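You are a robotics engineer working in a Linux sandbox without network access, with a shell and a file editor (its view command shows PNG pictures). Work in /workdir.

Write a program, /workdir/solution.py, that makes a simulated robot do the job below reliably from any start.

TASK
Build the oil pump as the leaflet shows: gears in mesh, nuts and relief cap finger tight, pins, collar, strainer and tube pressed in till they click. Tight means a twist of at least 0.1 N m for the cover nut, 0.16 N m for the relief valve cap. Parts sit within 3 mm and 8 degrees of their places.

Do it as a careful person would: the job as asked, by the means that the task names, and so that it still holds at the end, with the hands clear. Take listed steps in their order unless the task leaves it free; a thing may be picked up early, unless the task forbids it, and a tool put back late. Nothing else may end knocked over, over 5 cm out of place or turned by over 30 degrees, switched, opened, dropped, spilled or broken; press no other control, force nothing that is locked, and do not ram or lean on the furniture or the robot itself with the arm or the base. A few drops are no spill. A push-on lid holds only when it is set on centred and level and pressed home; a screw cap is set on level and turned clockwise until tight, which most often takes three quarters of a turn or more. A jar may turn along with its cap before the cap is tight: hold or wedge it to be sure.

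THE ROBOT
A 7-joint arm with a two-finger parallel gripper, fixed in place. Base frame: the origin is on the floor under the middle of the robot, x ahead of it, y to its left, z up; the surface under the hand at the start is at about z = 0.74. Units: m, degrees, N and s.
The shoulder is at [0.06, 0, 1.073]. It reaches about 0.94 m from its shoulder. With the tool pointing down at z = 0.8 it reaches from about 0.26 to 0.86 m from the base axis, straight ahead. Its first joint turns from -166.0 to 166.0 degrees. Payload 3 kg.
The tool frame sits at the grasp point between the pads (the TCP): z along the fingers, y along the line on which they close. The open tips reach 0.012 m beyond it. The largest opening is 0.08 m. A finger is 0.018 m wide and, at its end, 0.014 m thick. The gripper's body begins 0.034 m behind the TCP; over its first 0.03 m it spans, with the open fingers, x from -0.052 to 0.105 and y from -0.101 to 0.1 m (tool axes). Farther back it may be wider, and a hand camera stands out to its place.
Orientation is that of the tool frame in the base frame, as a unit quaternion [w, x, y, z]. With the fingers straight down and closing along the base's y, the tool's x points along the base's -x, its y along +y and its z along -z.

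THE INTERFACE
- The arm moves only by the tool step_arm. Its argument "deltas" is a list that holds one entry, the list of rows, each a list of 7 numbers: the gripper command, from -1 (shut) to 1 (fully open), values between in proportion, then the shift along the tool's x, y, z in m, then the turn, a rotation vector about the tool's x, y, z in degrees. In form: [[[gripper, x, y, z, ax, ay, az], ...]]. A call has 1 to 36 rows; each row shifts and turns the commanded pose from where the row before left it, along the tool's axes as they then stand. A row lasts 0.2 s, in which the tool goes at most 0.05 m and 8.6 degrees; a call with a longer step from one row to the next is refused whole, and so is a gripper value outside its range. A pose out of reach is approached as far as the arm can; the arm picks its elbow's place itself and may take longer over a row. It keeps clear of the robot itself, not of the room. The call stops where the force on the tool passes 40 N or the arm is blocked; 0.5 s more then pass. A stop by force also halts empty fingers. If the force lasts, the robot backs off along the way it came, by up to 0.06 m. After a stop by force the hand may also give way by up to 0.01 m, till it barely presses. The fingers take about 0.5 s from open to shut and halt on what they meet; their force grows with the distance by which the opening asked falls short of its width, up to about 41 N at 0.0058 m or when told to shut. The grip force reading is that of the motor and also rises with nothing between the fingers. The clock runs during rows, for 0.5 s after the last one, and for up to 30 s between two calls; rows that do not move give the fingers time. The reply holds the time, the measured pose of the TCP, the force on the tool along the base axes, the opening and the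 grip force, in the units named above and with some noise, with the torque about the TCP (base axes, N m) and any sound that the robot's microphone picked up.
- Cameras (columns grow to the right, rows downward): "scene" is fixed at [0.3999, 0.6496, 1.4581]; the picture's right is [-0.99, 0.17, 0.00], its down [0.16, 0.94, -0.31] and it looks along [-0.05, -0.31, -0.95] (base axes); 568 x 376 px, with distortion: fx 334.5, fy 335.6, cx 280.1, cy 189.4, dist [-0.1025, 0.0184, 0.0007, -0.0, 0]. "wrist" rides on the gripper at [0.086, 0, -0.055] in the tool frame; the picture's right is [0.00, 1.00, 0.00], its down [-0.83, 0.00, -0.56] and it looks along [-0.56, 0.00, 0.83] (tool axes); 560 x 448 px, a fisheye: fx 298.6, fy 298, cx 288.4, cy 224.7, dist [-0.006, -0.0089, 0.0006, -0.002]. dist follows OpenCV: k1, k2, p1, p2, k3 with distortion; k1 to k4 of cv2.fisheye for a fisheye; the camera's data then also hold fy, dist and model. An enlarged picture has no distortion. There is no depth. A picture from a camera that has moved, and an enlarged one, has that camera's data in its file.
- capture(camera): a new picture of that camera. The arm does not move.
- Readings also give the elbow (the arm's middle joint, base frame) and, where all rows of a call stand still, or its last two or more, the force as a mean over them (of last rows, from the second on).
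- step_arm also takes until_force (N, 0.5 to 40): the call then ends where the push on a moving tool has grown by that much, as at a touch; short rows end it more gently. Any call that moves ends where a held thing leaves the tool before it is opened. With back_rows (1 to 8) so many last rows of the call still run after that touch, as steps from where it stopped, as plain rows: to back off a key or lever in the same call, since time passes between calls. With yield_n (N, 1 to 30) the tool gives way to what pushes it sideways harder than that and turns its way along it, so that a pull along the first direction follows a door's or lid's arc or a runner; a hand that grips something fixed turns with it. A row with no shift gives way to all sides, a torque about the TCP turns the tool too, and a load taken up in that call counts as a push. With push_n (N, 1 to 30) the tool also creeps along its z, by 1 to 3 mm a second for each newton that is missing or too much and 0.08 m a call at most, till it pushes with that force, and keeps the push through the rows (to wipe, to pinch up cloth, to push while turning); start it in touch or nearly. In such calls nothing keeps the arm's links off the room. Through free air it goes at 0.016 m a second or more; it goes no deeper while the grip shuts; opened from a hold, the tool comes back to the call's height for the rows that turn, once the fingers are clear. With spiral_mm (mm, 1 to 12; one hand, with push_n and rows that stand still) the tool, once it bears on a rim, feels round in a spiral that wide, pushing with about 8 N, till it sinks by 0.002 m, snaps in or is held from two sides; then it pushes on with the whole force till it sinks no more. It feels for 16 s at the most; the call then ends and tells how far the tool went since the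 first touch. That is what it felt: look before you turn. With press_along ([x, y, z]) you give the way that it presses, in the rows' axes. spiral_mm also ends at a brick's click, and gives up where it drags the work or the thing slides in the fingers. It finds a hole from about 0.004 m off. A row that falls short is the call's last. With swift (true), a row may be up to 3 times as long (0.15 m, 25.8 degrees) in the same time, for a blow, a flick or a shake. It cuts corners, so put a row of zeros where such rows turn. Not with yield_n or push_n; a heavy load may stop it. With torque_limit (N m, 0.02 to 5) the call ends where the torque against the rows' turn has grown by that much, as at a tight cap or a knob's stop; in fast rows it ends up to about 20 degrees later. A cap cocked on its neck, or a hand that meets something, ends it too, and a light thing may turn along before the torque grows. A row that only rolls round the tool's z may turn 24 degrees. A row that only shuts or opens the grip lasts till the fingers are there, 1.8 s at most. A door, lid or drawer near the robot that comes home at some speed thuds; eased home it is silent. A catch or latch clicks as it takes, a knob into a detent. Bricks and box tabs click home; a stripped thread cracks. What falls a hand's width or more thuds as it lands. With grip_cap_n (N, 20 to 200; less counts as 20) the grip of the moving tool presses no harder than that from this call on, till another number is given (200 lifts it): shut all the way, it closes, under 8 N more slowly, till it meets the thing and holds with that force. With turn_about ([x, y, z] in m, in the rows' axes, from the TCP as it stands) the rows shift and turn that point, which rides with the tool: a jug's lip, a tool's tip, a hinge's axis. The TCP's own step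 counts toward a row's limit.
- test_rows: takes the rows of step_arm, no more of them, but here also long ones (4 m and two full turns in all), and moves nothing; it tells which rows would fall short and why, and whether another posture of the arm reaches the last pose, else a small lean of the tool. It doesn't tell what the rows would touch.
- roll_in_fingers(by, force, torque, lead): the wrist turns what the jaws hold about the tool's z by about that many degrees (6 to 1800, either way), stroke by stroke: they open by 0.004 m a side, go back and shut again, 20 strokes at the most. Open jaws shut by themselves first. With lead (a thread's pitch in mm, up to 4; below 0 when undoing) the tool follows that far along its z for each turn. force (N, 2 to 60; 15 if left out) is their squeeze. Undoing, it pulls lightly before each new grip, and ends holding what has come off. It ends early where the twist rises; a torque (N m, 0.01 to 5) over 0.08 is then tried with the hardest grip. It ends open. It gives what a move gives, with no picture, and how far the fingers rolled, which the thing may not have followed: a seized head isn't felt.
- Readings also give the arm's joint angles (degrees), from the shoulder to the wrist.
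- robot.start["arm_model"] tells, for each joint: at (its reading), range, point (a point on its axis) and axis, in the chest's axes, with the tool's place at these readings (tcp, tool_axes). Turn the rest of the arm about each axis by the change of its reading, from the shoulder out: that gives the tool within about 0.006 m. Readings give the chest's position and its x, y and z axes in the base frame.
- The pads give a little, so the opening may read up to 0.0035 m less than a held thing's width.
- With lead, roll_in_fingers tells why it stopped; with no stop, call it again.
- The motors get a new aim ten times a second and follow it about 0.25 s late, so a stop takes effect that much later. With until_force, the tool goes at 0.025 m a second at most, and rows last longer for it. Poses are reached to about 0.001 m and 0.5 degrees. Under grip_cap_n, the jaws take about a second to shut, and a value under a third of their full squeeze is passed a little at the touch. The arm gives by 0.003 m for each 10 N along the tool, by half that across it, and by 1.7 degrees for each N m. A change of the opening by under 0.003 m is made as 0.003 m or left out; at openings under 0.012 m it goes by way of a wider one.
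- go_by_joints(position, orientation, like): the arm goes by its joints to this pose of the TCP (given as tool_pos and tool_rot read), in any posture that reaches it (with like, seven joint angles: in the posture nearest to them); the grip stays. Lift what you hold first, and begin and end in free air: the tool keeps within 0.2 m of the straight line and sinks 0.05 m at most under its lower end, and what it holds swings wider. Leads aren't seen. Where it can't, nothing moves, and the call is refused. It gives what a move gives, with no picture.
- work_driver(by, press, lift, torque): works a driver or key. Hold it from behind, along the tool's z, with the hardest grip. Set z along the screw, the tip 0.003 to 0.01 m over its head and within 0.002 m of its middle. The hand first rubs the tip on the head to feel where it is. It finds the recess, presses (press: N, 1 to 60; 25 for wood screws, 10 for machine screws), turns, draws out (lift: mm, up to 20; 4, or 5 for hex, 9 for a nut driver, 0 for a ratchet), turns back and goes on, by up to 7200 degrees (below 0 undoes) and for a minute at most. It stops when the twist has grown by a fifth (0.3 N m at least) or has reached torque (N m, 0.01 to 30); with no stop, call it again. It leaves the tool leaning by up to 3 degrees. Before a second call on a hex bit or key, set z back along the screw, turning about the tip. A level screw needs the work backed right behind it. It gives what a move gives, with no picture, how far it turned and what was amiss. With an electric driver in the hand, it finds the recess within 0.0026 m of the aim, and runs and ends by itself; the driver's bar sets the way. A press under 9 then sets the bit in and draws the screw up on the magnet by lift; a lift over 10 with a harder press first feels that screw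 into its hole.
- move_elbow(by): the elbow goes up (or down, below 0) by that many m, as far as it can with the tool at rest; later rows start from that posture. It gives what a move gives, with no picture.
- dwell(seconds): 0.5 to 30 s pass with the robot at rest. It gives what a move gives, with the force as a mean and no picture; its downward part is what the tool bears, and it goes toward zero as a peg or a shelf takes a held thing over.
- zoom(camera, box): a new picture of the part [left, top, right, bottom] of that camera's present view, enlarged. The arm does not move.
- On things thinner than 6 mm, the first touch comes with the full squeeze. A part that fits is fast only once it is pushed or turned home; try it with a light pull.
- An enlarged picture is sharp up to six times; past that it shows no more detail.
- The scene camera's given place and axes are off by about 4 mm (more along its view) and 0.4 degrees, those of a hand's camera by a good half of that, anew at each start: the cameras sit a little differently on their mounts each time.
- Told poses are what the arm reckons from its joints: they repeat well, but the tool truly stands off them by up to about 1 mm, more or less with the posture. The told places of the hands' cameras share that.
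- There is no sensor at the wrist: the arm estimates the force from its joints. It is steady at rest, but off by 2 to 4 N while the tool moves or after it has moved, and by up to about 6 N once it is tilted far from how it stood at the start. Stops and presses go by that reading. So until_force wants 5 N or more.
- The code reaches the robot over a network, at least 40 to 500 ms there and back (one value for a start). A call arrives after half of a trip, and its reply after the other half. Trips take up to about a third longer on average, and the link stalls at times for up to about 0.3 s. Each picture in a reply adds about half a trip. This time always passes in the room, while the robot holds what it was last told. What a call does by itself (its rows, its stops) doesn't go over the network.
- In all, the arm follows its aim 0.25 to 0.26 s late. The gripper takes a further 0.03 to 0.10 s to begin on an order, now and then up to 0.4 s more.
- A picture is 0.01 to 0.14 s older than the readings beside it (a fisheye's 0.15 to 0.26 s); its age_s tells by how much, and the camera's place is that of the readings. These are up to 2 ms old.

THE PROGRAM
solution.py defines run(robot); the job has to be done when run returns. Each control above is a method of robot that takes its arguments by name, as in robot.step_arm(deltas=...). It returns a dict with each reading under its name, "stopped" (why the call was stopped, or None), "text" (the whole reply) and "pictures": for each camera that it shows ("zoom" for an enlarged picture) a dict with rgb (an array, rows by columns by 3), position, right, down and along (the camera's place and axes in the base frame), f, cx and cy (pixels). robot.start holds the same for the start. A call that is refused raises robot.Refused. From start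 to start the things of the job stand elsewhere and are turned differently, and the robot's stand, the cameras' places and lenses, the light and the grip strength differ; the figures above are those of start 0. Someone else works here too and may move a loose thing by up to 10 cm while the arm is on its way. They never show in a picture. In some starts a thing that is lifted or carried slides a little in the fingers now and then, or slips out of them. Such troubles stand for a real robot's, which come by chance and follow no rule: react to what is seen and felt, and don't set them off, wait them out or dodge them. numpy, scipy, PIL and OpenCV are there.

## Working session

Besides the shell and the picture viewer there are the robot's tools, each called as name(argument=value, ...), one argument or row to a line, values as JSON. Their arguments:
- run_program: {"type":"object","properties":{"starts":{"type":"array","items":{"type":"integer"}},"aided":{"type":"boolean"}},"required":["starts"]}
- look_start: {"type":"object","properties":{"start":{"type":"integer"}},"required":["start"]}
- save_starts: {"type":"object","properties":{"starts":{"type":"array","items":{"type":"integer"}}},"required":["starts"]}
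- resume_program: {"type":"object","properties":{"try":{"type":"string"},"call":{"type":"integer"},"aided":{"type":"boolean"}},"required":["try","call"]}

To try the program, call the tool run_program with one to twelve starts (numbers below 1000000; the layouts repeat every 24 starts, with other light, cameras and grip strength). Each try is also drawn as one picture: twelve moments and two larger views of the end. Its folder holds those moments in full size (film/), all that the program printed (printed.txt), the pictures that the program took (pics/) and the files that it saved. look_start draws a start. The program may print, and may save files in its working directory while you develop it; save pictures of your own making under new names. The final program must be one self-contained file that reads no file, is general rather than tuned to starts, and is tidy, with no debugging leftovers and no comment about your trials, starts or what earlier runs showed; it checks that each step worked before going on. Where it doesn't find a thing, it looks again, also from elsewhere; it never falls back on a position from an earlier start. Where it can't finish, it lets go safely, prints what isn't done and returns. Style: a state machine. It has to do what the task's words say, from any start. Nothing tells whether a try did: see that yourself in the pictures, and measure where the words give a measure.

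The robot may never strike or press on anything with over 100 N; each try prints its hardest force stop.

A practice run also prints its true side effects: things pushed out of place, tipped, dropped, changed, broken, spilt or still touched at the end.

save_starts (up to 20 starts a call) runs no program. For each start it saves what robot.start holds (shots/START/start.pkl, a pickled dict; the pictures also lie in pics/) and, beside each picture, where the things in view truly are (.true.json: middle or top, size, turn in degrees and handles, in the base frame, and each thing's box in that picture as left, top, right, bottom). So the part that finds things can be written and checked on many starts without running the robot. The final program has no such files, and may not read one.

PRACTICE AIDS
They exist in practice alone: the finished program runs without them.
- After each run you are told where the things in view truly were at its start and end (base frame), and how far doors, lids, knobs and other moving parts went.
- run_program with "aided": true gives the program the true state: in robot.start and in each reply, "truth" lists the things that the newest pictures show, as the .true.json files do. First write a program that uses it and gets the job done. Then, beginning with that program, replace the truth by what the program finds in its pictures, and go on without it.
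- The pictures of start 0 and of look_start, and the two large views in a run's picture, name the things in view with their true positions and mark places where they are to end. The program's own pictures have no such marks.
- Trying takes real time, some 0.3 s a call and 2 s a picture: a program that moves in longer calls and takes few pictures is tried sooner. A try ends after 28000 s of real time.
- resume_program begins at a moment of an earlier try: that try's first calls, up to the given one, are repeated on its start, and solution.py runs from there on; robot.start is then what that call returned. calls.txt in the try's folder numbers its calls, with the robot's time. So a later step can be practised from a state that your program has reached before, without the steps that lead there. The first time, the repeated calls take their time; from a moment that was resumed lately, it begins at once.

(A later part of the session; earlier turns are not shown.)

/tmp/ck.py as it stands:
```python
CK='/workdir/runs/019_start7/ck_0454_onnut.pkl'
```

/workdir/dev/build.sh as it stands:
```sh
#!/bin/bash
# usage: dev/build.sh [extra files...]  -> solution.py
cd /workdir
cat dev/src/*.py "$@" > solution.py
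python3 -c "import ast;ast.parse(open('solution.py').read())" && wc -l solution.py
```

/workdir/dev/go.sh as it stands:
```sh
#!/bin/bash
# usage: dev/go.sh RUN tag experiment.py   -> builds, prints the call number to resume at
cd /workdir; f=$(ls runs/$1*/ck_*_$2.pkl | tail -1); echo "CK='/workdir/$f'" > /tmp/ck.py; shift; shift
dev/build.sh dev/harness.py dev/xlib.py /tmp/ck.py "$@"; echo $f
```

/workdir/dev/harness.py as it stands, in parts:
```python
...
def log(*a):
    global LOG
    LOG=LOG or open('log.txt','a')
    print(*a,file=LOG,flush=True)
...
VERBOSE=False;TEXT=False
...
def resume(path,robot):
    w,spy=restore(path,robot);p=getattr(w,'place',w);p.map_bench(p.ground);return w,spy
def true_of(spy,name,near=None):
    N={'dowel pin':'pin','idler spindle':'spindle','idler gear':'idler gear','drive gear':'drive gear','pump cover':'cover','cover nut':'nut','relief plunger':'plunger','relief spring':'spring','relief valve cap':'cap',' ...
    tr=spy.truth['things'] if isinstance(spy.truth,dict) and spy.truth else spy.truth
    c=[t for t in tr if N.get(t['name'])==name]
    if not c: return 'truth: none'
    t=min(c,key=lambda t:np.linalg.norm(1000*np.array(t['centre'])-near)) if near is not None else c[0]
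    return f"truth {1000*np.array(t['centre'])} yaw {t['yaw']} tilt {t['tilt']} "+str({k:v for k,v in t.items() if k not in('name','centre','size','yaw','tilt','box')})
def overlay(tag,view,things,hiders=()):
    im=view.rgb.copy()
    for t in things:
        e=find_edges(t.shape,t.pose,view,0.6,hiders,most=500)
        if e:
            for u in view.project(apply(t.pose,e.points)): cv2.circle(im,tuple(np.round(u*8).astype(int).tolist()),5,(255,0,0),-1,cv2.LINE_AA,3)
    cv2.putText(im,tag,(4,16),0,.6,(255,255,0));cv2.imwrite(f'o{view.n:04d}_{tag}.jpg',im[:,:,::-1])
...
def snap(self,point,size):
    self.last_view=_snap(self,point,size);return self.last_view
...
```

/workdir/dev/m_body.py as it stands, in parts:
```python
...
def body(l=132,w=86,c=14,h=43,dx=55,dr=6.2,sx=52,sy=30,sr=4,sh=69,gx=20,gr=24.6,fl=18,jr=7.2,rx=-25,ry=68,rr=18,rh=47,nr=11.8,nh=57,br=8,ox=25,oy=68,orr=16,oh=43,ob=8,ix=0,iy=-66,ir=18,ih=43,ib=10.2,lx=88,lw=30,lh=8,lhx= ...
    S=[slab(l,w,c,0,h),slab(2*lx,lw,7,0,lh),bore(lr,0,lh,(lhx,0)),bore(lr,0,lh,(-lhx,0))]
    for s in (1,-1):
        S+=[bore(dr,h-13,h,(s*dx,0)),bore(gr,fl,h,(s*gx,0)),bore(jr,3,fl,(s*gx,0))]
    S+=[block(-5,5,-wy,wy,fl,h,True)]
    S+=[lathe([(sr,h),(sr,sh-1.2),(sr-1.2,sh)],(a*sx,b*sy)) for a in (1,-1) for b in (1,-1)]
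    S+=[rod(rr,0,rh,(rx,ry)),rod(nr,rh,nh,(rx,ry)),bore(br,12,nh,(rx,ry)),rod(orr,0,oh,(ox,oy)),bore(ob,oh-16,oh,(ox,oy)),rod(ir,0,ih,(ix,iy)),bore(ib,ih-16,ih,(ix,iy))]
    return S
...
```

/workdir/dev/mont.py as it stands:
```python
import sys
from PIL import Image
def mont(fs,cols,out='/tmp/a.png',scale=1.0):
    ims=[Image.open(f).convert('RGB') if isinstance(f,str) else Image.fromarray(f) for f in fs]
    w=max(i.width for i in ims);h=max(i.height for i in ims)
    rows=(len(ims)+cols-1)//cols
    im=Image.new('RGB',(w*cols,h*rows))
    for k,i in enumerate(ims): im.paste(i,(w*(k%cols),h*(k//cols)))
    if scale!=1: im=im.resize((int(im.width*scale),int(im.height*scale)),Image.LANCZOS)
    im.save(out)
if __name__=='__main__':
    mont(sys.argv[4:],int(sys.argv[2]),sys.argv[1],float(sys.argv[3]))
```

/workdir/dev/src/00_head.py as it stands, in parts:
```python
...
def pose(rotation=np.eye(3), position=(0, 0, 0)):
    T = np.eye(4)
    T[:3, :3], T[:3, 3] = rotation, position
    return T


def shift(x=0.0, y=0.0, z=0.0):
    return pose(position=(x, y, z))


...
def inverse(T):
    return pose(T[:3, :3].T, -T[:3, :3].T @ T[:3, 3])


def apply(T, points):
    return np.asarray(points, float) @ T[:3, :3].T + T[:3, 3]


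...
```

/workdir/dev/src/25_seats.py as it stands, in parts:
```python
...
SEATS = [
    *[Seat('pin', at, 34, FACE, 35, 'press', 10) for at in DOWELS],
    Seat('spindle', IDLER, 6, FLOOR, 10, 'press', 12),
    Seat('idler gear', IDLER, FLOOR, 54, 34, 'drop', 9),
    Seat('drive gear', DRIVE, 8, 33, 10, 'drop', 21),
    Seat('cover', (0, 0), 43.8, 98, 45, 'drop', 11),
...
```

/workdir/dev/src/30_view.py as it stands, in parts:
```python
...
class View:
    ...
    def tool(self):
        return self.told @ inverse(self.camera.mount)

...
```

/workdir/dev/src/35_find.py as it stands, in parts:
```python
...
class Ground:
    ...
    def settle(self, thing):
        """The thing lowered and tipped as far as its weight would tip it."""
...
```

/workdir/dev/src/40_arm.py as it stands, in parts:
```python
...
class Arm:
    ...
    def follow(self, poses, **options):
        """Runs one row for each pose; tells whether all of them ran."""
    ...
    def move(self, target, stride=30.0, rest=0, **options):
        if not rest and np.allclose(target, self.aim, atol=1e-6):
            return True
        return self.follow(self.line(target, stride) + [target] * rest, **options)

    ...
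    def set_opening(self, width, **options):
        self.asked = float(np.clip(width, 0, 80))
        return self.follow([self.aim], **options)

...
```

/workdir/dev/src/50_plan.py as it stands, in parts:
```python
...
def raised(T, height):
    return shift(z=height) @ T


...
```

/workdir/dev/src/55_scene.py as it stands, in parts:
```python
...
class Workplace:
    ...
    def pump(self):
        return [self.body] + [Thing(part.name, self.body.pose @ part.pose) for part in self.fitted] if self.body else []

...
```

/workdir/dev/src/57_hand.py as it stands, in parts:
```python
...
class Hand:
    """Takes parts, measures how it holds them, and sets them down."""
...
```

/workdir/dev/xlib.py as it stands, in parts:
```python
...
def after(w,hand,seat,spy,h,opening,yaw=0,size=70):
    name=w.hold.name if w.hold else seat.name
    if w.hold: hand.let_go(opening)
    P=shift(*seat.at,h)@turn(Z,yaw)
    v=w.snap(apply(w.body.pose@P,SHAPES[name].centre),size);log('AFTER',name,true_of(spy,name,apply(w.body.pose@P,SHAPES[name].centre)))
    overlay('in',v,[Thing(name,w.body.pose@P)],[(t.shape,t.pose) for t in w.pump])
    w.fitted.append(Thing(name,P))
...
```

```bash
cd /workdir; for n in 0 1; do echo == $n; cut -c1-330 runs/023_start$n/log.txt; done
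```

```text
== 0
 sight drive gear q0.66 at [273.2 760.3 785.8] lean 0.3 -> drive gear q0.78 at [272.9 759.9 785.8] lean 0.2 truth [273. 760. 785.] yaw 156.0 tilt 0 {'foot_top_z': [0.74, 0.83]}
   [6 t10.8] step_arm 13 {'until_force': 8} p [272.9 759.  802. ] F [ 2.5 -0.5  1.9] M [0.02 0.28 0.11] w 27.5 g 0  
 inspect drive gear support 0.7498671651601297 moved [-0.07 -0.16 -0.09] turned [-0.2  -0.01  0.1 ] centre in tool [-0.49  0.01 16.47] world [272.85 760.47 815.32] lean 0.3 truth [273. 760. 814.] yaw 156.0 tilt 0 {'foot_top_z': [0.77, 0.859]}
body moved [-0.02 -0.04  0.  ] [ 0.   -0.   -0.01] support 0.834525755023263
 inspect drive gear support 0.7871242380924366 moved [0.02 0.01 0.05] turned [-0.07  0.24 -0.15] centre in tool [-0.48  0.02 16.52] world [370.82 484.4  833.78] lean 0.3 truth [371. 484. 833.] yaw -156.0 tilt 0 {'foot_top_z': [0.788, 0.878]}
rise -13.427482659049701 home tool [370.89 484.35 810.26]
   [20 t26.9] step_arm 14 {'until_force': 8} p [371.1 483.8 810.7] F [ 1.1 -0.4 -3. ] M [-0.08  0.21  0.1 ] w 13.4 g 41  
AFTER drive gear truth [371. 485. 793.] yaw -156.0 tilt 0 {'foot_top_z': [0.748, 0.838]}
phase drive gear [-20.1    0.07   7.87] -3.1852684592362226 scores 104.7392156862745 55.07058823529412 47.36862745098039 support 0.7860853655743283
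 sight cover q0.89 at [482.1 195.9 753.8] lean 0.4 -> cover q0.90 at [481.9 196.1 753.9] lean 0.4 truth [482. 196. 753.] yaw 143.0 tilt 0 {'foot_top_z': [0.74, 0.766]}
   [31 t40.2] step_arm 6 {'until_force': 8} p [481.8 195.5 766.9] F [ 1.1 -0.7  0.1] M [0.01 0.05 0.03] w 41.4 g 0  
 inspect cover support 0.8314618531459439 moved [0.15 0.2  0.2 ] turned [-0.3  -0.51 -0.05] centre in tool [ 0.49  0.18 13.39] world [482.22 195.96 784.  ] lean 0.2 truth [483. 196. 783.] yaw 143.0 tilt 0 {'foot_top_z': [0.77, 0.796]}
body moved [-0.05  0.31 -0.  ] [0.   0.   0.05] support 0.8847001932401579
 inspect cover support 0.8125480054410325 moved [-0.06 -0.38 -0.08] turned [0.   0.08 0.2 ] centre in tool [ 0.43 -0.21 13.31] world [384.74 470.13 866.46] lean 0.1 truth [385. 470. 866.] yaw -45.0 tilt 0 {'foot_top_z': [0.853, 0.879]}
rise -3.991201302093259 home tool [385.43 470.84 810.75]
   [45 t62.1] step_arm 29 {'until_force': 8} p [385.7 470.2 811.3] F [ 2.3  0.3 -2.5] M [-0.06  0.26  0.03] w 27.8 g 41  
AFTER cover truth [386. 471. 797.] yaw -45.0 tilt 0 {'foot_top_z': [0.784, 0.81]}
phase square [-19.33  -0.06   7.59] -21.256544980830274 scores 112.70392156862745 70.54509803921569 55.53921568627451 support 0.8188378281313161
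 sight sprocket q0.71 at [619.5 302.  757.4] lean 0.3 -> sprocket q0.80 at [619.  301.8 757.5] lean 0.4 truth [619. 301. 756.] yaw 72.0 tilt 0 {'foot_top_z': [0.748, 0.765]}
   [58 t76.8] step_arm 6 {'until_force': 8} p [618.8 301.7 768.2] F [2.7 1.5 0.9] M [-0.28  0.47 -0.01] w 43.0 g 0  
 inspect sprocket support 0.8909683547770568 moved [-0.07  0.02  0.01] turned [0.08 0.8  0.04] centre in tool [-0.13  0.06 11.  ] world [618.99 302.33 786.97] lean 0.6 truth [620. 301. 786.] yaw 72.0 tilt 0 {'foot_top_z': [0.777, 0.795]}
body moved [-0.04 -0.07 -0.  ] [-0.    0.   -0.02] support 0.7567847714318432
 inspect sprocket support 0.866425593222347 moved [-0.05  0.01  0.03] turned [0.03 0.02 0.02] centre in tool [-0.19  0.07 11.02] world [370.5  485.16 862.73] lean 0.0 truth [371. 484. 861.] yaw 115.0 tilt 1 {'foot_top_z': [0.853, 0.87]}
rise -8.622518382408884 home tool [370.53 485.23 831.32]
cmd 100.0 [-20.16  -0.2  100.18] [ 0.9 -0.4  0.5] 
cmd 98.0 [-19.95  -0.13  97.58] [ 0.9 -0.3  0.2] 
cmd 96.0 [-20.09  -0.27  96.28] [ 0.9 -0.3  0.1] 
cmd 94.0 [-20.23   0.01  93.88] [ 1.3 -0.2  0. ] 
cmd 92.0 [-20.23   0.01  91.98] [ 1.6 -0.3 -0.1] 
cmd 90.0 [-20.16  -0.2   90.08] [ 1.2  0.1 -0.5] 
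cmd 88.0 [-20.16   0.22  88.08] [1.  0.  0.2] 
cmd 86.0 [-20.37  -0.13  86.08] [1.1 0.  0. ] 
cmd 84.0 [-20.44  -0.34  84.48] [1.  0.1 0.2] 
cmd 82.0 [-20.09  -0.41  81.78] [ 0.6  0.  -0.1] 
cmd 80.0 [-20.23   0.01  80.28] [ 0.9 -0.2  0.3] 
cmd 78.0 [-20.16  -0.2   78.28] [1.  0.2 0.4] 
cmd 76.0 [-20.23   0.01  75.98] [1.  0.3 0.3] 
cmd 74.0 [-20.23  -0.13  74.18] [1.1 0.2 0.6] 
cmd 72.0 [-20.3    0.23  71.68] [0.5 0.  0.3] 
cmd 70.0 [-20.3    0.23  71.48] [ 0.4 -0.1  3.1] 
cmd 68.0 [-20.3    0.37  71.48] [-0.6 -2.   8.1] 
AFTER sprocket truth [371. 484. 819.] yaw 114.0 tilt 0 {'foot_top_z': [0.811, 0.828]}
 sight collar q0.79 at [583.1 214.6 746.8] lean 0.2 -> collar q0.86 at [583.1 215.  746.8] lean 0.2 truth [583. 214. 746.] yaw -13.0 tilt 0 {'foot_top_z': [0.74, 0.752]}
   [98 t117.5] step_arm 6 {'until_force': 8} p [583.  214.6 754.7] F [ 1.4 -1.2  1.2] M [0.09 0.25 0.  ] w 35.0 g 0  
 inspect collar support 0.8318528444533972 moved [-0.13  0.09 -0.18] turned [-0.31 -0.13 -0.  ] centre in tool [-0.18  0.1   7.8 ] world [582.49 215.31 776.82] lean 0.3 truth [583. 215. 776.] yaw -13.0 tilt 0 {'foot_top_z': [0.77, 0.782]}
body moved [ 0.34 -0.1   0.  ] [ 0.   -0.    0.02] support 0.7645413551122572
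 inspect collar support 0.8588548429060003 moved [-0.01  0.02 -0.02] turned [ 0.12  0.04 -0.03] centre in tool [-0.19  0.11  7.78] world [370.33 484.99 860.82] lean 0.0 truth [371. 484. 860.] yaw 43.0 tilt 0 {'foot_top_z': [0.854, 0.866]}
rise 1.2507739517103573 home tool [371.23 484.77 840.58]
cmd 100.0 [-19.88  -0.38  99.86] [2.5 1.3 0. ] 
cmd 99.0 [-20.51   0.54  98.76] [ 1.8  1.1 -0.2] 
cmd 98.0 [-20.44   0.47  97.86] [1.8 1.2 0.1] 
cmd 97.0 [-20.3    0.61  96.66] [ 1.8  1.  -0.1] 
cmd 96.0 [-20.37   0.54  96.76] [ 1.8  1.  -0.1] 
cmd 95.0 [-20.37   0.4   96.06] [1.4 0.3 2.3] 
cmd 94.0 [-20.37   0.26  95.96] [ 1.4 -0.3  4.2] 
cmd 93.0 [-20.37   0.12  92.96] [2.4 0.4 0.2] 
cmd 92.0 [-20.51  -0.02  91.56] [2.5 0.2 0.2] 
cmd 91.0 [-20.51  -0.02  90.76] [2.3 0.  0.3] 
cmd 90.0 [-20.51   0.12  89.56] [2.3 0.1 0.4] 
cmd 89.0 [-20.51   0.12  89.76] [2.3 0.1 0.4] 
cmd 88.0 [-20.44   0.19  89.06] [ 2.7 -0.1  2.7] 
cmd 87.0 [-20.44   0.19  89.06] [ 1.3 -0.7  5.5] 
cmd 86.0 [-20.51   0.26  89.06] [ 1.7 -1.7  7.3] 
cmd 85.0 [-20.33   0.33  88.96] [ 1.  -2.3  9.6] 
cmd 84.0 [-20.33   0.33  88.66] [ 0.5 -2.5 10.3] 
cmd 83.0 [-20.54   0.12  88.16] [ 0.6 -2.4 10.1] 
cmd 82.0 [-20.54   0.4   87.36] [ 0.2 -3.5 13.2] 
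cmd 81.0 [-20.61   0.47  87.36] [-0.1 -3.9 14.1] 
cmd 80.0 [-20.54   0.54  87.36] [-0.7 -4.6 16.1] 
cmd 79.0 [-20.54   0.46  87.26] [-0.7 -3.2 17.5] 
cmd 78.0 [-20.57   0.6   86.86] [-1.5 -4.2 19.3] 
cmd 77.0 [-20.68   0.49  86.96] [-1.8 -4.4 21.2] 
AFTER collar truth [371. 485. 835.] yaw 42.0 tilt 0 {'foot_top_z': [0.829, 0.841]}
== 1
 sight plunger q0.71 at [242.8 367.3 752.5] lean 0.3 -> plunger q0.77 at [243.3 368.3 752.5] lean 0.2 truth [243. 368. 751.] yaw 15.0 tilt 0 {'foot_top_z': [0.74, 0.762]}
   [6 t10.0] step_arm 6 {'until_force': 8} p [242.4 368.4 765.2] F [-1.6 -0.1  2.2] M [ 0.07 -0.15  0.31] w 30.2 g 0  
 inspect plunger support 0.8292469300419981 moved [ 0.14 -0.09  0.18] turned [-0.08  0.07 -0.04] centre in tool [ 0.32 -0.12 13.16] world [242.72 368.27 782.13] lean 0.2 truth [242. 368. 781.] yaw 15.0 tilt 0 {'foot_top_z': [0.77, 0.792]}
body moved [-0.36  0.19  0.  ] [ 0.   -0.   -0.03] support 0.8683842435596973
 inspect plunger support 0.8419572898406875 moved [-0.01  0.01 -0.01] turned [-0.02  0.06 -0.01] centre in tool [ 0.31 -0.11 13.15] world [377.77 471.96 850.37] lean 0.2 truth [377. 472. 849.] yaw 50.0 tilt 0 {'foot_top_z': [0.838, 0.86]}
rise 25.91439392947575 home tool [377.69 472.78 785.63]
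cmd 60.0 [-25.51  68.07  59.76] [-2.1 -1.2  2.2] 
cmd 58.0 [-25.53  68.21  58.16] [-1.2 -0.9  2. ] 
cmd 56.0 [-25.46  68.29  55.86] [-0.9 -1.1  2.5] 
cmd 54.0 [-25.45  68.15  53.96] [-1.3 -0.7  3.1] 
cmd 52.0 [-25.36  67.94  51.96] [-1.3 -0.4  3. ] 
cmd 50.0 [-25.31  68.16  49.86] [-1.   0.2  3.1] 
cmd 48.0 [-25.49  67.79  47.66] [-1.6 -0.1  3.3] 
cmd 46.0 [-25.59  68.14  46.16] [-1.6  0.1  2.1] 
AFTER plunger truth [378. 472. 765.] yaw 49.0 tilt 0 {'foot_top_z': [0.754, 0.776]}
 sight spring q0.88 at [ 38.  739.4 756. ] lean 0.3 -> spring q0.84 at [ 37.9 739.3 756. ] lean 0.4 truth [ 38. 739. 755.] yaw 97.0 tilt 0 {'foot_top_z': [0.74, 0.77]}
   [35 t50.1] step_arm 6 {'until_force': 8} p [ 37.3 739.3 770.2] F [-1.2 -2.1  2. ] M [ 0.35 -0.03  0.34] w 28.4 g 0  
 inspect spring support 0.8508728546568189 moved [-0.23  0.14 -0.87] turned [-1.   -4.54 -0.16] centre in tool [-0.1   0.21 14.14] world [ 37.88 739.6  786.35] lean 4.4 truth [ 37. 739. 785.] yaw 97.0 tilt 2 {'foot_top_z': [0.77, 0.8]}
body moved [ 0.32 -0.17  0.  ] [ 0.   -0.    0.03] support 0.8697422085628992
 inspect spring support 0.8478467942294708 moved [ 0.16 -0.08  0.2 ] turned [ 0.16 -0.7  -0.01] centre in tool [ 0.06  0.13 14.34] world [377.12 471.72 835.23] lean 0.8 truth [377. 471. 834.] yaw 70.0 tilt 4 {'foot_top_z': [0.818, 0.85]}
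rise 6.6212555030626845 home tool [378.75 473.34 805.71]
cmd 60.0 [-25.06  67.85  59.63] [-1.5  0.   1.9] 
cmd 58.0 [-25.03  68.08  58.24] [-1.4 -0.5  2. ] 
cmd 56.0 [-25.01  67.8   55.84] [-1.4 -0.3  1.6] 
cmd 54.0 [-24.96  68.16  53.84] [-2.2 -0.7  1.4] 
cmd 52.0 [-25.17  68.07  51.94] [-2.  -1.   1.8] 
cmd 50.0 [-25.03  68.09  49.84] [-3.1 -0.7  2.5] 
cmd 48.0 [-24.95  68.02  47.94] [-3.2  0.4  2.4] 
cmd 46.0 [-25.08  67.87  45.74] [-3.   0.3  1.7] 
cmd 44.0 [-24.94  67.88  43.94] [-3.1  0.2  1.8] 
cmd 42.0 [-24.95  68.02  41.84] [-2.5  0.1  1.6] 
AFTER spring truth [376. 472. 791.] yaw 69.0 tilt 0 {'foot_top_z': [0.776, 0.806]}
 sight cap q0.83 at [ 30.2 643.9 757.7] lean 17.7 -> cap q0.85 at [ 30.4 644.5 757.8] lean 18.2 truth [ 30. 644. 757.] yaw -28.0 tilt 19 {'foot_top_z': [0.738, 0.776]}
 sight cap q0.83 at [ 30.4 644.5 757.8] lean 18.2 -> cap q0.88 at [ 30.6 644.2 757.9] lean 18.4 truth [ 30. 644. 757.] yaw -28.0 tilt 19 {'foot_top_z': [0.738, 0.776]}
   [70 t97.1] step_arm 8 {'until_force': 8} p [ 28.9 643.  763.6] F [-2.2 -0.4  1.7] M [ 0.14 -0.13  0.15] w 43.9 g 0  
 inspect cap support 0.9634777216111551 moved [-0.19 -0.13 -0.27] turned [ 0.24 -0.81 -0.46] centre in tool [-0.9  -0.11  5.92] world [ 30.41 644.46 787.8 ] lean 19.0 truth [ 30. 644. 786.] yaw -28.0 tilt 19 {'foot_top_z': [0.767, 0.805]}
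lean 0.0
 inspect cap support 0.9714767704606236 moved [-0.02 -0.11 -0.03] turned [0.25 0.18 0.42] centre in tool [-0.92 -0.22  5.89] world [-19.29 669.41 778.74] lean 0.4 truth [-20. 669. 777.] yaw -20.0 tilt 0 {'foot_top_z': [0.765, 0.79]}
   [83 t112.3] step_arm 3 {'until_force': 8} p [-19.3 669.3 763.6] F [-2.9 -1.8  0.6] M [ 0.35 -0.21  0.33] w 29.9 g 37  
   [84 t114.3] step_arm 6 {'until_force': 5} p [-19.6 669.6 759.3] F [-2.6 -2.6  2.2] M [ 0.26 -0.22  0.32] w 29.9 g 37  
cap q1.00 at [-19.6 669.3 753.6] lean 0.3
 sight cap q1.00 at [-19.6 669.3 753.6] lean 0.3 -> cap q0.92 at [-20.  669.2 753.7] lean 0.4 truth [-20. 669. 752.] yaw -20.0 tilt 0 {'foot_top_z': [0.74, 0.764]}
   [93 t127.2] step_arm 7 {'until_force': 8} p [-20.9 669.2 760.5] F [-1.  -0.2  1.7] M [0.06 0.02 0.38] w 45.0 g 0  
 inspect cap support 0.9303282803926672 moved [-0.13 -0.26 -0.18] turned [0.33 0.   0.39] centre in tool [-0.28 -0.24  6.87] world [-20.06 668.91 783.85] lean 0.3 truth [-21. 669. 782.] yaw -20.0 tilt 0 {'foot_top_z': [0.77, 0.794]}
body moved [0.21 0.09 0.  ] [-0.   -0.    0.06] support 0.8310150756650029
 inspect cap support 0.9120832131921581 moved [-0.    0.14 -0.03] turned [-0.15  0.01 -0.6 ] centre in tool [-0.28 -0.1   6.84] world [377.26 471.64 825.53] lean 0.3 truth [377. 471. 824.] yaw 71.0 tilt 0 {'foot_top_z': [0.811, 0.836]}
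rise -2.99824557982879 home tool [378.05 472.26 807.37]
cmd 66.0 [-25.44  68.16  65.81] [-2.3 -0.1  1.9] 
cmd 65.0 [-25.52  68.22  64.51] [-2.   0.3  1.8] 
cmd 64.0 [-25.17  68.32  63.41] [-1.8  0.3  1.3] 
cmd 63.0 [-25.17  68.32  63.51] [-1.8  0.3  1.3] 
cmd 62.0 [-25.07  67.97  61.51] [-0.7 -0.5  1. ] 
cmd 61.0 [-25.    67.91  61.41] [-0.6 -0.5  1. ] 
cmd 60.0 [-25.14  67.89  59.81] [ 0.  -0.9  0.6] 
cmd 59.0 [-25.12  67.61  58.61] [-0.8 -1.2  1.2] 
cmd 58.0 [-25.12  67.61  58.51] [-0.8 -1.1  1.1] 
cmd 57.0 [-25.06  67.83  57.11] [-0.6 -1.2  0.7] 
cmd 56.0 [-25.33  67.67  55.91] [-1.  -0.8  0.4] 
cmd 55.0 [-24.98  67.62  55.21] [-1.  -0.9  0.5] 
cmd 54.0 [-24.83  67.96  53.21] [-2.1 -1.1  0.6] 
cmd 53.0 [-24.76  68.04  53.21] [-1.7 -0.9  2.4] 
cmd 52.0 [-24.76  68.04  53.21] [-1.5 -1.1  5.4] 
cmd 51.0 [-24.76  68.04  53.21] [-2.  -1.9  7.7] 
cmd 50.0 [-24.76  68.04  53.21] [-2.5 -2.7  9.9] 
cmd 49.0 [-24.79  67.99  53.21] [-3.  -3.4 12. ] 
cmd 48.0 [-24.79  67.99  53.21] [-3.5 -4.2 14.3] 
   [126 t188.1] roll_in_fingers  {'by': 360, 'force': 20, 'torque': 0.25, 'lead': 1.5} p [377.5 472.6 811.8] F [-1.8 -0.   0.1] M [ 0.14 -0.25  0.15] w 46.1 g 0  {'fingers rolled': 360.0, 'strokes': 3}
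      TEXT time_s: 188.1 | tool_pos: [0.3775, 0.4726, 0.8118] | tool_rot: [-0.002, 0.636, 0.772, -0.001] | ft_force: [-2.0, 0.1, 0.0] | mean force: [-1.82, -0.03, 0.07] | ft_torque: [0.14, -0.25, 0.15] | opening: 0.0461 | grip_force: 0.2 | joint angles: [82.1, 31.1, -24.9, 121.6, 24.5, 32.2, 118.3] | elbow: [0.1262, 0.2202, 1.30
[-25.2   68.16  70.71] 101.03405948627726 118.3
truth [377. 472. 803.] yaw 71.0 tilt 0 {'foot_top_z': [0.791, 0.816]}
   [129 t218.1] roll_in_fingers  {'by': 360, 'force': 20, 'torque': 0.25, 'lead': 1.5} p [377.2 472.6 810.2] F [-1.3 -0.7  1.1] M [ 0.15 -0.1   0.13] w 46.1 g 0  {'fingers rolled': 360.0, 'strokes': 3}
      TEXT time_s: 218.1 | tool_pos: [0.3772, 0.4726, 0.8102] | tool_rot: [-0.002, 0.638, 0.77, 0.002] | ft_force: [-1.6, -0.8, 1.1] | mean force: [-1.28, -0.67, 1.08] | ft_torque: [0.15, -0.1, 0.13] | opening: 0.0461 | grip_force: 0.0 | joint angles: [81.2, 31.0, -23.9, 121.9, 24.1, 31.4, 118.8] | elbow: [0.1281, 0.2198, 1.3051
[-24.84  68.01  69.03] 100.71173528603742 118.8
truth [377. 472. 802.] yaw 71.0 tilt 0 {'foot_top_z': [0.79, 0.814]}
   [132 t248.4] roll_in_fingers  {'by': 360, 'force': 20, 'torque': 0.25, 'lead': 1.5} p [376.5 472.8 809.2] F [-1.2 -0.7  2.4] M [ 0.1  -0.27  0.  ] w 46.1 g 0  {'fingers rolled': 360.0, 'strokes': 3}
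      TEXT time_s: 248.4 | tool_pos: [0.3765, 0.4728, 0.8092] | tool_rot: [-0.002, 0.639, 0.769, 0.004] | ft_force: [-1.5, -0.9, 2.5] | mean force: [-1.2, -0.73, 2.35] | ft_torque: [0.1, -0.27, 0.0] | opening: 0.0461 | grip_force: 0.0 | joint angles: [81.0, 31.0, -23.6, 122.1, 24.1, 30.8, 119.0] | elbow: [0.1281, 0.2198, 1.3051]
[-24.42  68.53  68.13] 100.55111899672904 119.0
truth [377. 472. 800.] yaw 71.0 tilt 0 {'foot_top_z': [0.788, 0.813]}
   [135 t274.0] roll_in_fingers  {'by': 360, 'force': 20, 'torque': 0.25, 'lead': 1.5} p [377.  472.4 809.2] F [-1.6  0.8  0.8] M [-0.11 -0.02  0.04] w 46.1 g 0 the twist at the wrist rose to the torque asked for {'fingers rolled': 87.0, 'strokes': 3}
      TEXT time_s: 274.0 | tool_pos: [0.377, 0.4724, 0.8092] | tool_rot: [0.0, -0.489, 0.872, -0.001] | ft_force: [-1.6, 0.8, 0.8] | mean force: [-1.56, 0.81, 0.77] | ft_torque: [-0.11, -0.02, 0.04] | opening: 0.0461 | grip_force: 0.1 | joint angles: [49.8, 28.5, 6.0, 122.7, -6.0, 29.0, 1.7] | elbow: [0.1971, 0.176, 1.3122] | ch
[-25.24  68.57  67.97] -121.43439176011914 1.7
truth [377. 472. 800.] yaw -26.0 tilt 0 {'foot_top_z': [0.788, 0.812]}
   [138 t288.0] roll_in_fingers  {'by': 360, 'force': 20, 'torque': 0.25, 'lead': 1.5} p [377.  472.5 809.2] F [ 0.4 -2.1  0.6] M [0.36 0.13 0.11] w 47.9 g 0 the twist at the wrist rose to the torque asked for {'fingers rolled': 1.0, 'strokes': 2}
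      TEXT time_s: 288.0 | tool_pos: [0.377, 0.4725, 0.8092] | tool_rot: [0.001, -0.47, 0.883, 0.0] | ft_force: [0.4, -2.0, 0.6] | mean force: [0.35, -2.06, 0.62] | ft_torque: [0.36, 0.13, 0.11] | opening: 0.0479 | grip_force: 0.0 | joint angles: [50.0, 28.5, 5.8, 122.7, -5.7, 29.0, 4.1] | elbow: [0.1971, 0.176, 1.3122] | chest 
[-24.88  68.56  67.76] -123.94932037790008 4.1
truth [377. 472. 800.] yaw -26.0 tilt 0 {'foot_top_z': [0.788, 0.812]}
```

```bash
cd /workdir; for n in 2 7; do echo == $n; cut -c1-330 runs/023_start$n/log.txt; done
```

```text
== 2
 sight drive gear q0.66 at [452.5 699.  760.3] lean 108.9 -> drive gear q0.76 at [452.3 698.6 760.1] lean 109.6 truth [451. 698. 759.] yaw 103.0 tilt 110 {'foot_top_z': [0.72, 0.797]}
   [7 t12.5] step_arm 11 {'until_force': 8} p [423.1 691.1 773. ] F [ 0.  -1.2  3. ] M [ 0.13 -0.05  0.14] w 60.0 g 0  
 inspect drive gear support 0.7485994479565643 moved [-0.25 -0.34  0.55] turned [0.93 0.22 0.36] centre in tool [-29.56  -0.42  13.21] world [452.4  698.72 789.45] lean 109.8 truth [451. 698. 789.] yaw 103.0 tilt 109 {'foot_top_z': [0.751, 0.827]}
 inspect drive gear support 0.7813748662710893 moved [ 0.04 -0.05  0.07] turned [ 0.06 -0.04  0.14] centre in tool [-29.52  -0.47  13.28] world [154.34 698.05 784.95] lean 109.7 truth [153. 697. 784.] yaw 103.0 tilt 109 {'foot_top_z': [0.746, 0.822]}
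   [21 t29.5] step_arm 3 {'until_force': 8} p [122.8 690.6 778.7] F [-1.1  0.8 -1. ] M [-0.12 -0.11  0.13] w 47.3 g 33  
   [22 t31.4] step_arm 6 {'until_force': 5} p [122.7 690.1 773.2] F [-1.5 -1.4 -0.6] M [ 0.03 -0.12  0.22] w 47.3 g 33  
drive gear q1.00 at [152.6 698.4 765. ] lean 89.8
 sight drive gear q1.00 at [152.6 698.4 765. ] lean 89.8 -> None truth [151. 695. 759.] yaw 103.0 tilt 110 {'foot_top_z': [0.718, 0.8]}
Traceback (most recent call last):
  File "solution.py", line 2058, in run
    drive_cover()
    ~~~~~~~~~~~^^
  File "solution.py", line 2034, in drive_cover
    stage(w,hand,'drive gear');seat=SEATS[4];at,where,rise=over_seat(w,hand,seat);arm.move(at(35),8);arm.move(at(8),2,until_force=8)
    ~~~~~^^^^^^^^^^^^^^^^^^^^^
  File "solution.py", line 1983, in stage
    f,p=plan();s=hand.sight(t,p);t.pose=s.pose;f,p=plan()
                                        ^^^^^^
AttributeError: 'NoneType' object has no attribute 'pose'

== 7
 sight strainer q0.83 at [703.3  98.3 760.7] lean 75.5 -> strainer q0.81 at [703.1  98.5 760.7] lean 75.5 truth [704.  99. 760.] yaw 82.0 tilt 76 {'foot_top_z': [0.722, 0.797]}
   [6 t11.3] step_arm 13 {'until_force': 8} p [699.3  68.5 770.1] F [ 0.4  0.5 -1. ] M [-0.22  0.14  0.04] w 69.9 g 0  
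 inspect strainer support 0.7782704873423915 moved [-0.2  -0.04  0.3 ] turned [0.56 0.13 0.18] centre in tool [28.19 -0.06 16.02] world [703.37  98.42 790.56] lean 75.7 truth [704.  99. 790.] yaw 81.0 tilt 76 {'foot_top_z': [0.752, 0.827]}
lean 0.0
   REFUSED go_by_joints it found no way there; nothing moved
Traceback (most recent call last):
  File "solution.py", line 2053, in run
    stage(w,hand,name);seat=S[name];at,where,rise=over_seat(w,hand,seat);checkpoint(w,spy,'over'+name)
    ~~~~~^^^^^^^^^^^^^
  File "solution.py", line 1990, in stage
    w.hover(st,25);hand.inspect();t=hand.set_down(st);log(show(t))
    ~~~~~~~^^^^^^^
  File "solution.py", line 1703, in hover
    self.travel(tool, stance.joints if joints is None else joints)
    ~~~~~~~~~~~^^^^^^^^^^^^^^^^^^^^^^^^^^^^^^^^^^^^^^^^^^^^^^^^^^^
  File "solution.py", line 1696, in travel
    if not (arm.move(ends[0]) and all(map(arm.jump, stops, way)) and arm.move(tool)):
                                  ~~~^^^^^^^^^^^^^^^^^^^^^^^^^^^
  File "solution.py", line 1183, in jump
    reply = self._read(self.robot.go_by_joints(position=[float(v) for v in (target[:3, 3] - self.offset) / 1000],
                       ~~~~~~~~~~~~~~~~~~~~~~~^^^^^^^^^^^^^^^^^^^^^^^^^^^^^^^^^^^^^^^^^^^^^^^^^^^^^^^^^^^^^^^^^^^
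  File "solution.py", line 1909, in g
    try: r=f(**k)
           ~^^^^^
Refused: it found no way there; nothing moved
```

```bash
cd /workdir
ls runs/023_start0/ | tail -30; python3 dev/mont.py /tmp/m.jpg 2 1.0 runs/023_start0/o*_in.jpg
```

```text
o0095_sight.jpg
o0102_hand.jpg
o0106_body.jpg
o0110_hand.jpg
o0139_in.jpg
pics
printed.txt
solution.py
v0003.jpg
v0010.jpg
v0014.jpg
v0018.jpg
v0024.jpg
v0028.jpg
v0035.jpg
v0039.jpg
v0043.jpg
v0049.jpg
v0051.jpg
v0055.jpg
v0062.jpg
v0066.jpg
v0070.jpg
v0091.jpg
v0095.jpg
v0102.jpg
v0106.jpg
v0110.jpg
v0139.jpg
views.jsonl
```

View /tmp/m.jpg

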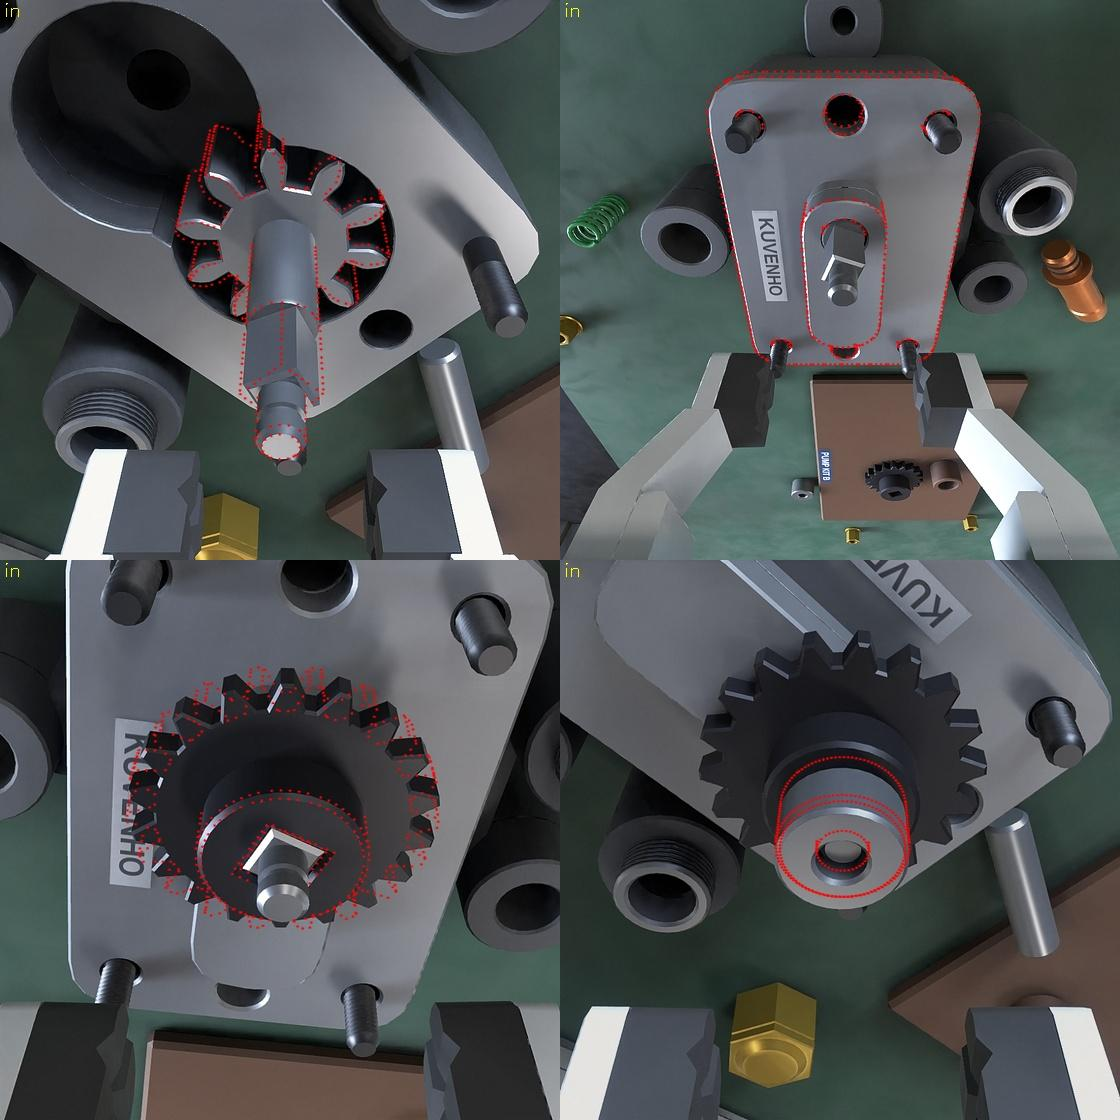

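```bash
cd /workdir; cat > /tmp/x5.py <<'E'
def run(robot):
    global VERBOSE,TEXT
    w,spy=resume(CK,robot);arm=w.arm;P=w.planner;hand=Hand(w);S={s.name:s for s in SEATS}
    try:
        seat=S['collar'];G=w.body.pose@shift(*seat.at,0)
        cur=arm.tool@w.hold.pose;home=pose(cur[:3,:3],G[:3,3])@inverse(w.hold.pose)
        at=lambda h:raised(home,h);where=lambda:apply(inverse(w.body.pose),(arm.tool@w.hold.pose)[:3,3])
        arm.move(at(101),8);arm.move(at(87),2,until_force=6);log(where());TEXT=True
        arm.follow([arm.aim]*8,push_n=25,spiral_mm=3);log(where(),arm.opening);h=where()[2];TEXT=False
        arm.move(arm.tool.copy())
        after(w,hand,seat,spy,88,32,0,60)
        arm.set_opening(0)
        top=pose(arm.aim[:3,:3],apply(w.body.pose,[*seat.at,100+12]))
        arm.move(raised(top,5),8)
        for d in np.arange(3,-14,-1.):
            arm.move(raised(top,d),8,rest=1);log('cmd',d,apply(inverse(w.body.pose),arm.tool[:3,3])-[0,0,24],arm.force,arm.reply.get('heard') or '')
            if arm.force[2]>30: break
        arm.asked=32;arm.move(raised(top,35),8)
        v=w.snap(apply(w.body.pose,[*seat.at,94]),60);log(true_of(spy,'collar'),true_of(spy,'sprocket'));overlay('end',v,w.pump[-1:])
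    except Exception: log(traceback.format_exc());print('EXC')
E
dev/go.sh 023_start0 overcollar /tmp/x5.py
```

```text
2047 solution.py
runs/023_start0/ck_0110_overcollar.pkl
```

resume_program(
  try="023_start0",
  call=110,
  aided=true,
)

```text
start 0: the program ran to its end; ended at 164 s after 29 calls; force stops 2, the hardest at 40 N; side effects: none; picture: runs/024_start0/film.png
truly, at the start (base frame, m): oil pump body middle [0.386, 0.471, 0.774], turned -45.0 degrees; idler gear middle [0.028, 0.671, 0.757], turned -136.0 degrees; drive gear middle [0.273, 0.76, 0.785], turned 156.0 degrees; pump cover middle [0.482, 0.196, 0.753], turned 143.0 degrees; relief plunger middle [0.165, 0.705, 0.759], turned 20.0 degrees; relief spring middle [0.305, 0.382, 0.755], turned 8.0 degrees; drive sprocket middle [0.619, 0.301, 0.756], turned 72.0 degrees; idler spindle middle [0.315, 0.574, 0.751], turned -9.0 degrees; dowel pin middle [0.115, 0.796, 0.746], turned -63.0 degrees; dowel pin middle [0.131, 0.466, 0.746], turned 73.0 degrees; cover nut middle [0.439, 0.308, 0.746], turned 9.0 degrees; cover nut middle [0.773, 0.283, 0.746], turned -158.0 degrees; cover nut middle [0.706, 0.163, 0.746], turned 23.0 degrees; cover nut middle [0.324, 0.276, 0.746], turned -93.0 degrees; relief valve cap middle [0.398, 0.651, 0.752], turned 114.0 degrees; retaining collar middle [0.583, 0.214, 0.746], turned -13.0 degrees
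truly, at the end (base frame, m): oil pump body middle [0.386, 0.471, 0.774], turned -45.0 degrees; idler gear middle [0.028, 0.671, 0.757], turned -136.0 degrees; drive gear middle [0.371, 0.484, 0.793], turned -153.0 degrees; pump cover middle [0.386, 0.47, 0.797], turned -45.0 degrees; relief plunger middle [0.165, 0.705, 0.759], turned 20.0 degrees; relief spring middle [0.305, 0.382, 0.755], turned 8.0 degrees; drive sprocket middle [0.371, 0.484, 0.819], turned 117.0 degrees; idler spindle middle [0.315, 0.574, 0.751], turned -9.0 degrees; dowel pin middle [0.115, 0.796, 0.746], turned -63.0 degrees; dowel pin middle [0.131, 0.466, 0.746], turned 73.0 degrees; cover nut middle [0.439, 0.308, 0.746], turned 9.0 degrees; cover nut middle [0.773, 0.283, 0.746], turned -158.0 degrees; cover nut middle [0.706, 0.163, 0.746], turned 23.0 degrees; relief valve cap middle [0.398, 0.651, 0.752], turned 114.0 degrees; retaining collar middle [0.371, 0.484, 0.834], turned 43.0 degrees; pickup strainer middle [0.731, 0.51, 0.76], turned -4.0 degrees
```

```bash
cd /workdir; cut -c1-1200 runs/024_start0/log.txt
```

```text
   [112 t131.0] step_arm 7 {'until_force': 6} p [371.4 484.2 843.4] F [ 1.7 -0.2  1.4] M [-0.21  0.16  0.  ] w 20.5 g 41 stopped in row 7: the force on the tool changed by as much as was aske 
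[-19.91  -0.09  89.06]
   [113 t139.8] step_arm 8 {'push_n': 25, 'spiral_mm': 3} p [371.8 483.5 842.3] F [ 0.9 -0.2  8.6] M [-0.19  0.3   0.02] w 20.6 g 41 stopped in row 8: it sank and bears again, or is held from two sides;  {'the tool went since the first touch': [0.0004, -0.0011, -0.0009]}
      TEXT time_s: 139.8 | tool_pos: [0.3718, 0.4835, 0.8423] | tool_rot: [-0.009, 0.708, -0.706, -0.006] | ft_force: [1.2, 1.1, 1.2] | mean force: [0.94, -0.22, 8.57] | ft_torque: [-0.19, 0.3, 0.02] | opening: 0.0206 | grip_force: 41.0 | joint angles: [55.0, 24.6, 2.0, 122.7, -0.9, 31.6, -32.5] | elbow: [0.1759, 0.1709, 1.326] | joints allow a turn about the tool's z of: [190.0, -210.0] | the tool went since the first touch: [0.0004, -0.0011, -0.0009] | chest position: [-0.0002, -0.0002, 1.073] | chest axes: [[1.0, 0.0, 0.0001], [0.0, 1.0, 0.0001], [-0.0001, -0.0001, 1.0]] | stopped in row 8: it sank and bears again, or is held from two sides; the commanded pose is now the measured one
[-19.27  -0.11  87.97] 20.6
AFTER collar truth [372. 484. 835.] yaw 43.0 tilt 0 {'foot_top_z': [0.829, 0.841]}
cmd 3.0 [-19.54   0.53  90.1 ] [1.4 0.8 1.1] 
cmd 2.0 [-19.68   0.67  89.1 ] [1.9 0.7 0.9] 
cmd 1.0 [-19.75   0.74  88.8 ] [1.9 0.7 2.9] 
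cmd 0.0 [-19.75   0.74  88.7 ] [1.5 0.2 5.5] 
cmd -1.0 [-19.9    0.88  88.7 ] [ 0.9 -0.3  7.6] 
cmd -2.0 [-19.97   0.95  88.7 ] [ 1.  -0.1  7.6] 
cmd -3.0 [-20.04   1.02  88.6 ] [ 0.5 -1.2  9.9] 
cmd -4.0 [-20.04   1.02  88.6 ] [-0.1 -2.1 12. ] 
cmd -5.0 [-20.04   1.16  88.6 ] [-0.5 -2.8 14.2] 
cmd -6.0 [-20.04   1.16  88.5 ] [-1.  -3.5 16.2] 
cmd -7.0 [-20.04   1.16  88.5 ] [-1.2 -4.2 18.4] 
cmd -8.0 [-20.04   1.31  88.4 ] [-1.7 -4.9 20.4] 
cmd -9.0 [-19.97   1.09  88.3 ] [-1.7 -3.5 21.7] 
   [133 t159.1] step_arm 2 {} p [372.  485.3 852.4] F [-1.9 -6.  22.8] M [-0.34  0.44 -0.07] w 0.0 g 32  {'heard': 'snap'}
cmd -10.0 [-20.04   1.16  87.9 ] [-1.9 -6.  22.8] snap
cmd -11.0 [-20.11   1.24  87.9 ] [-2.2 -6.6 24.2] 
cmd -12.0 [-20.11   1.24  87.9 ] [-2.7 -7.2 26.3] 
cmd -13.0 [-20.11   1.24  87.9 ] [-3.1 -7.7 28.4] 
   [137 t162.8] step_arm 6 {} p [372.1 485.9 851.1] F [2.2 0.5 0.7] M [ 0.02  0.22 -0.03] w 26.5 g 0 stopped in row 1: the force on the tool passed its limit at 40 N (the  
   [138 t163.6] dwell  {} p [372.8 485.4 852.4] F [-0.1  0.   5.8] M [-0.18  0.33 -0.03] w 4.0 g 0 the force on the tool passed its limit at 40 N (the readings are from  
truth [371. 484. 834.] yaw 43.0 tilt 0 {'foot_top_z': [0.828, 0.84]} truth [371. 484. 819.] yaw 117.0 tilt 0 {'foot_top_z': [0.811, 0.828]}
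```

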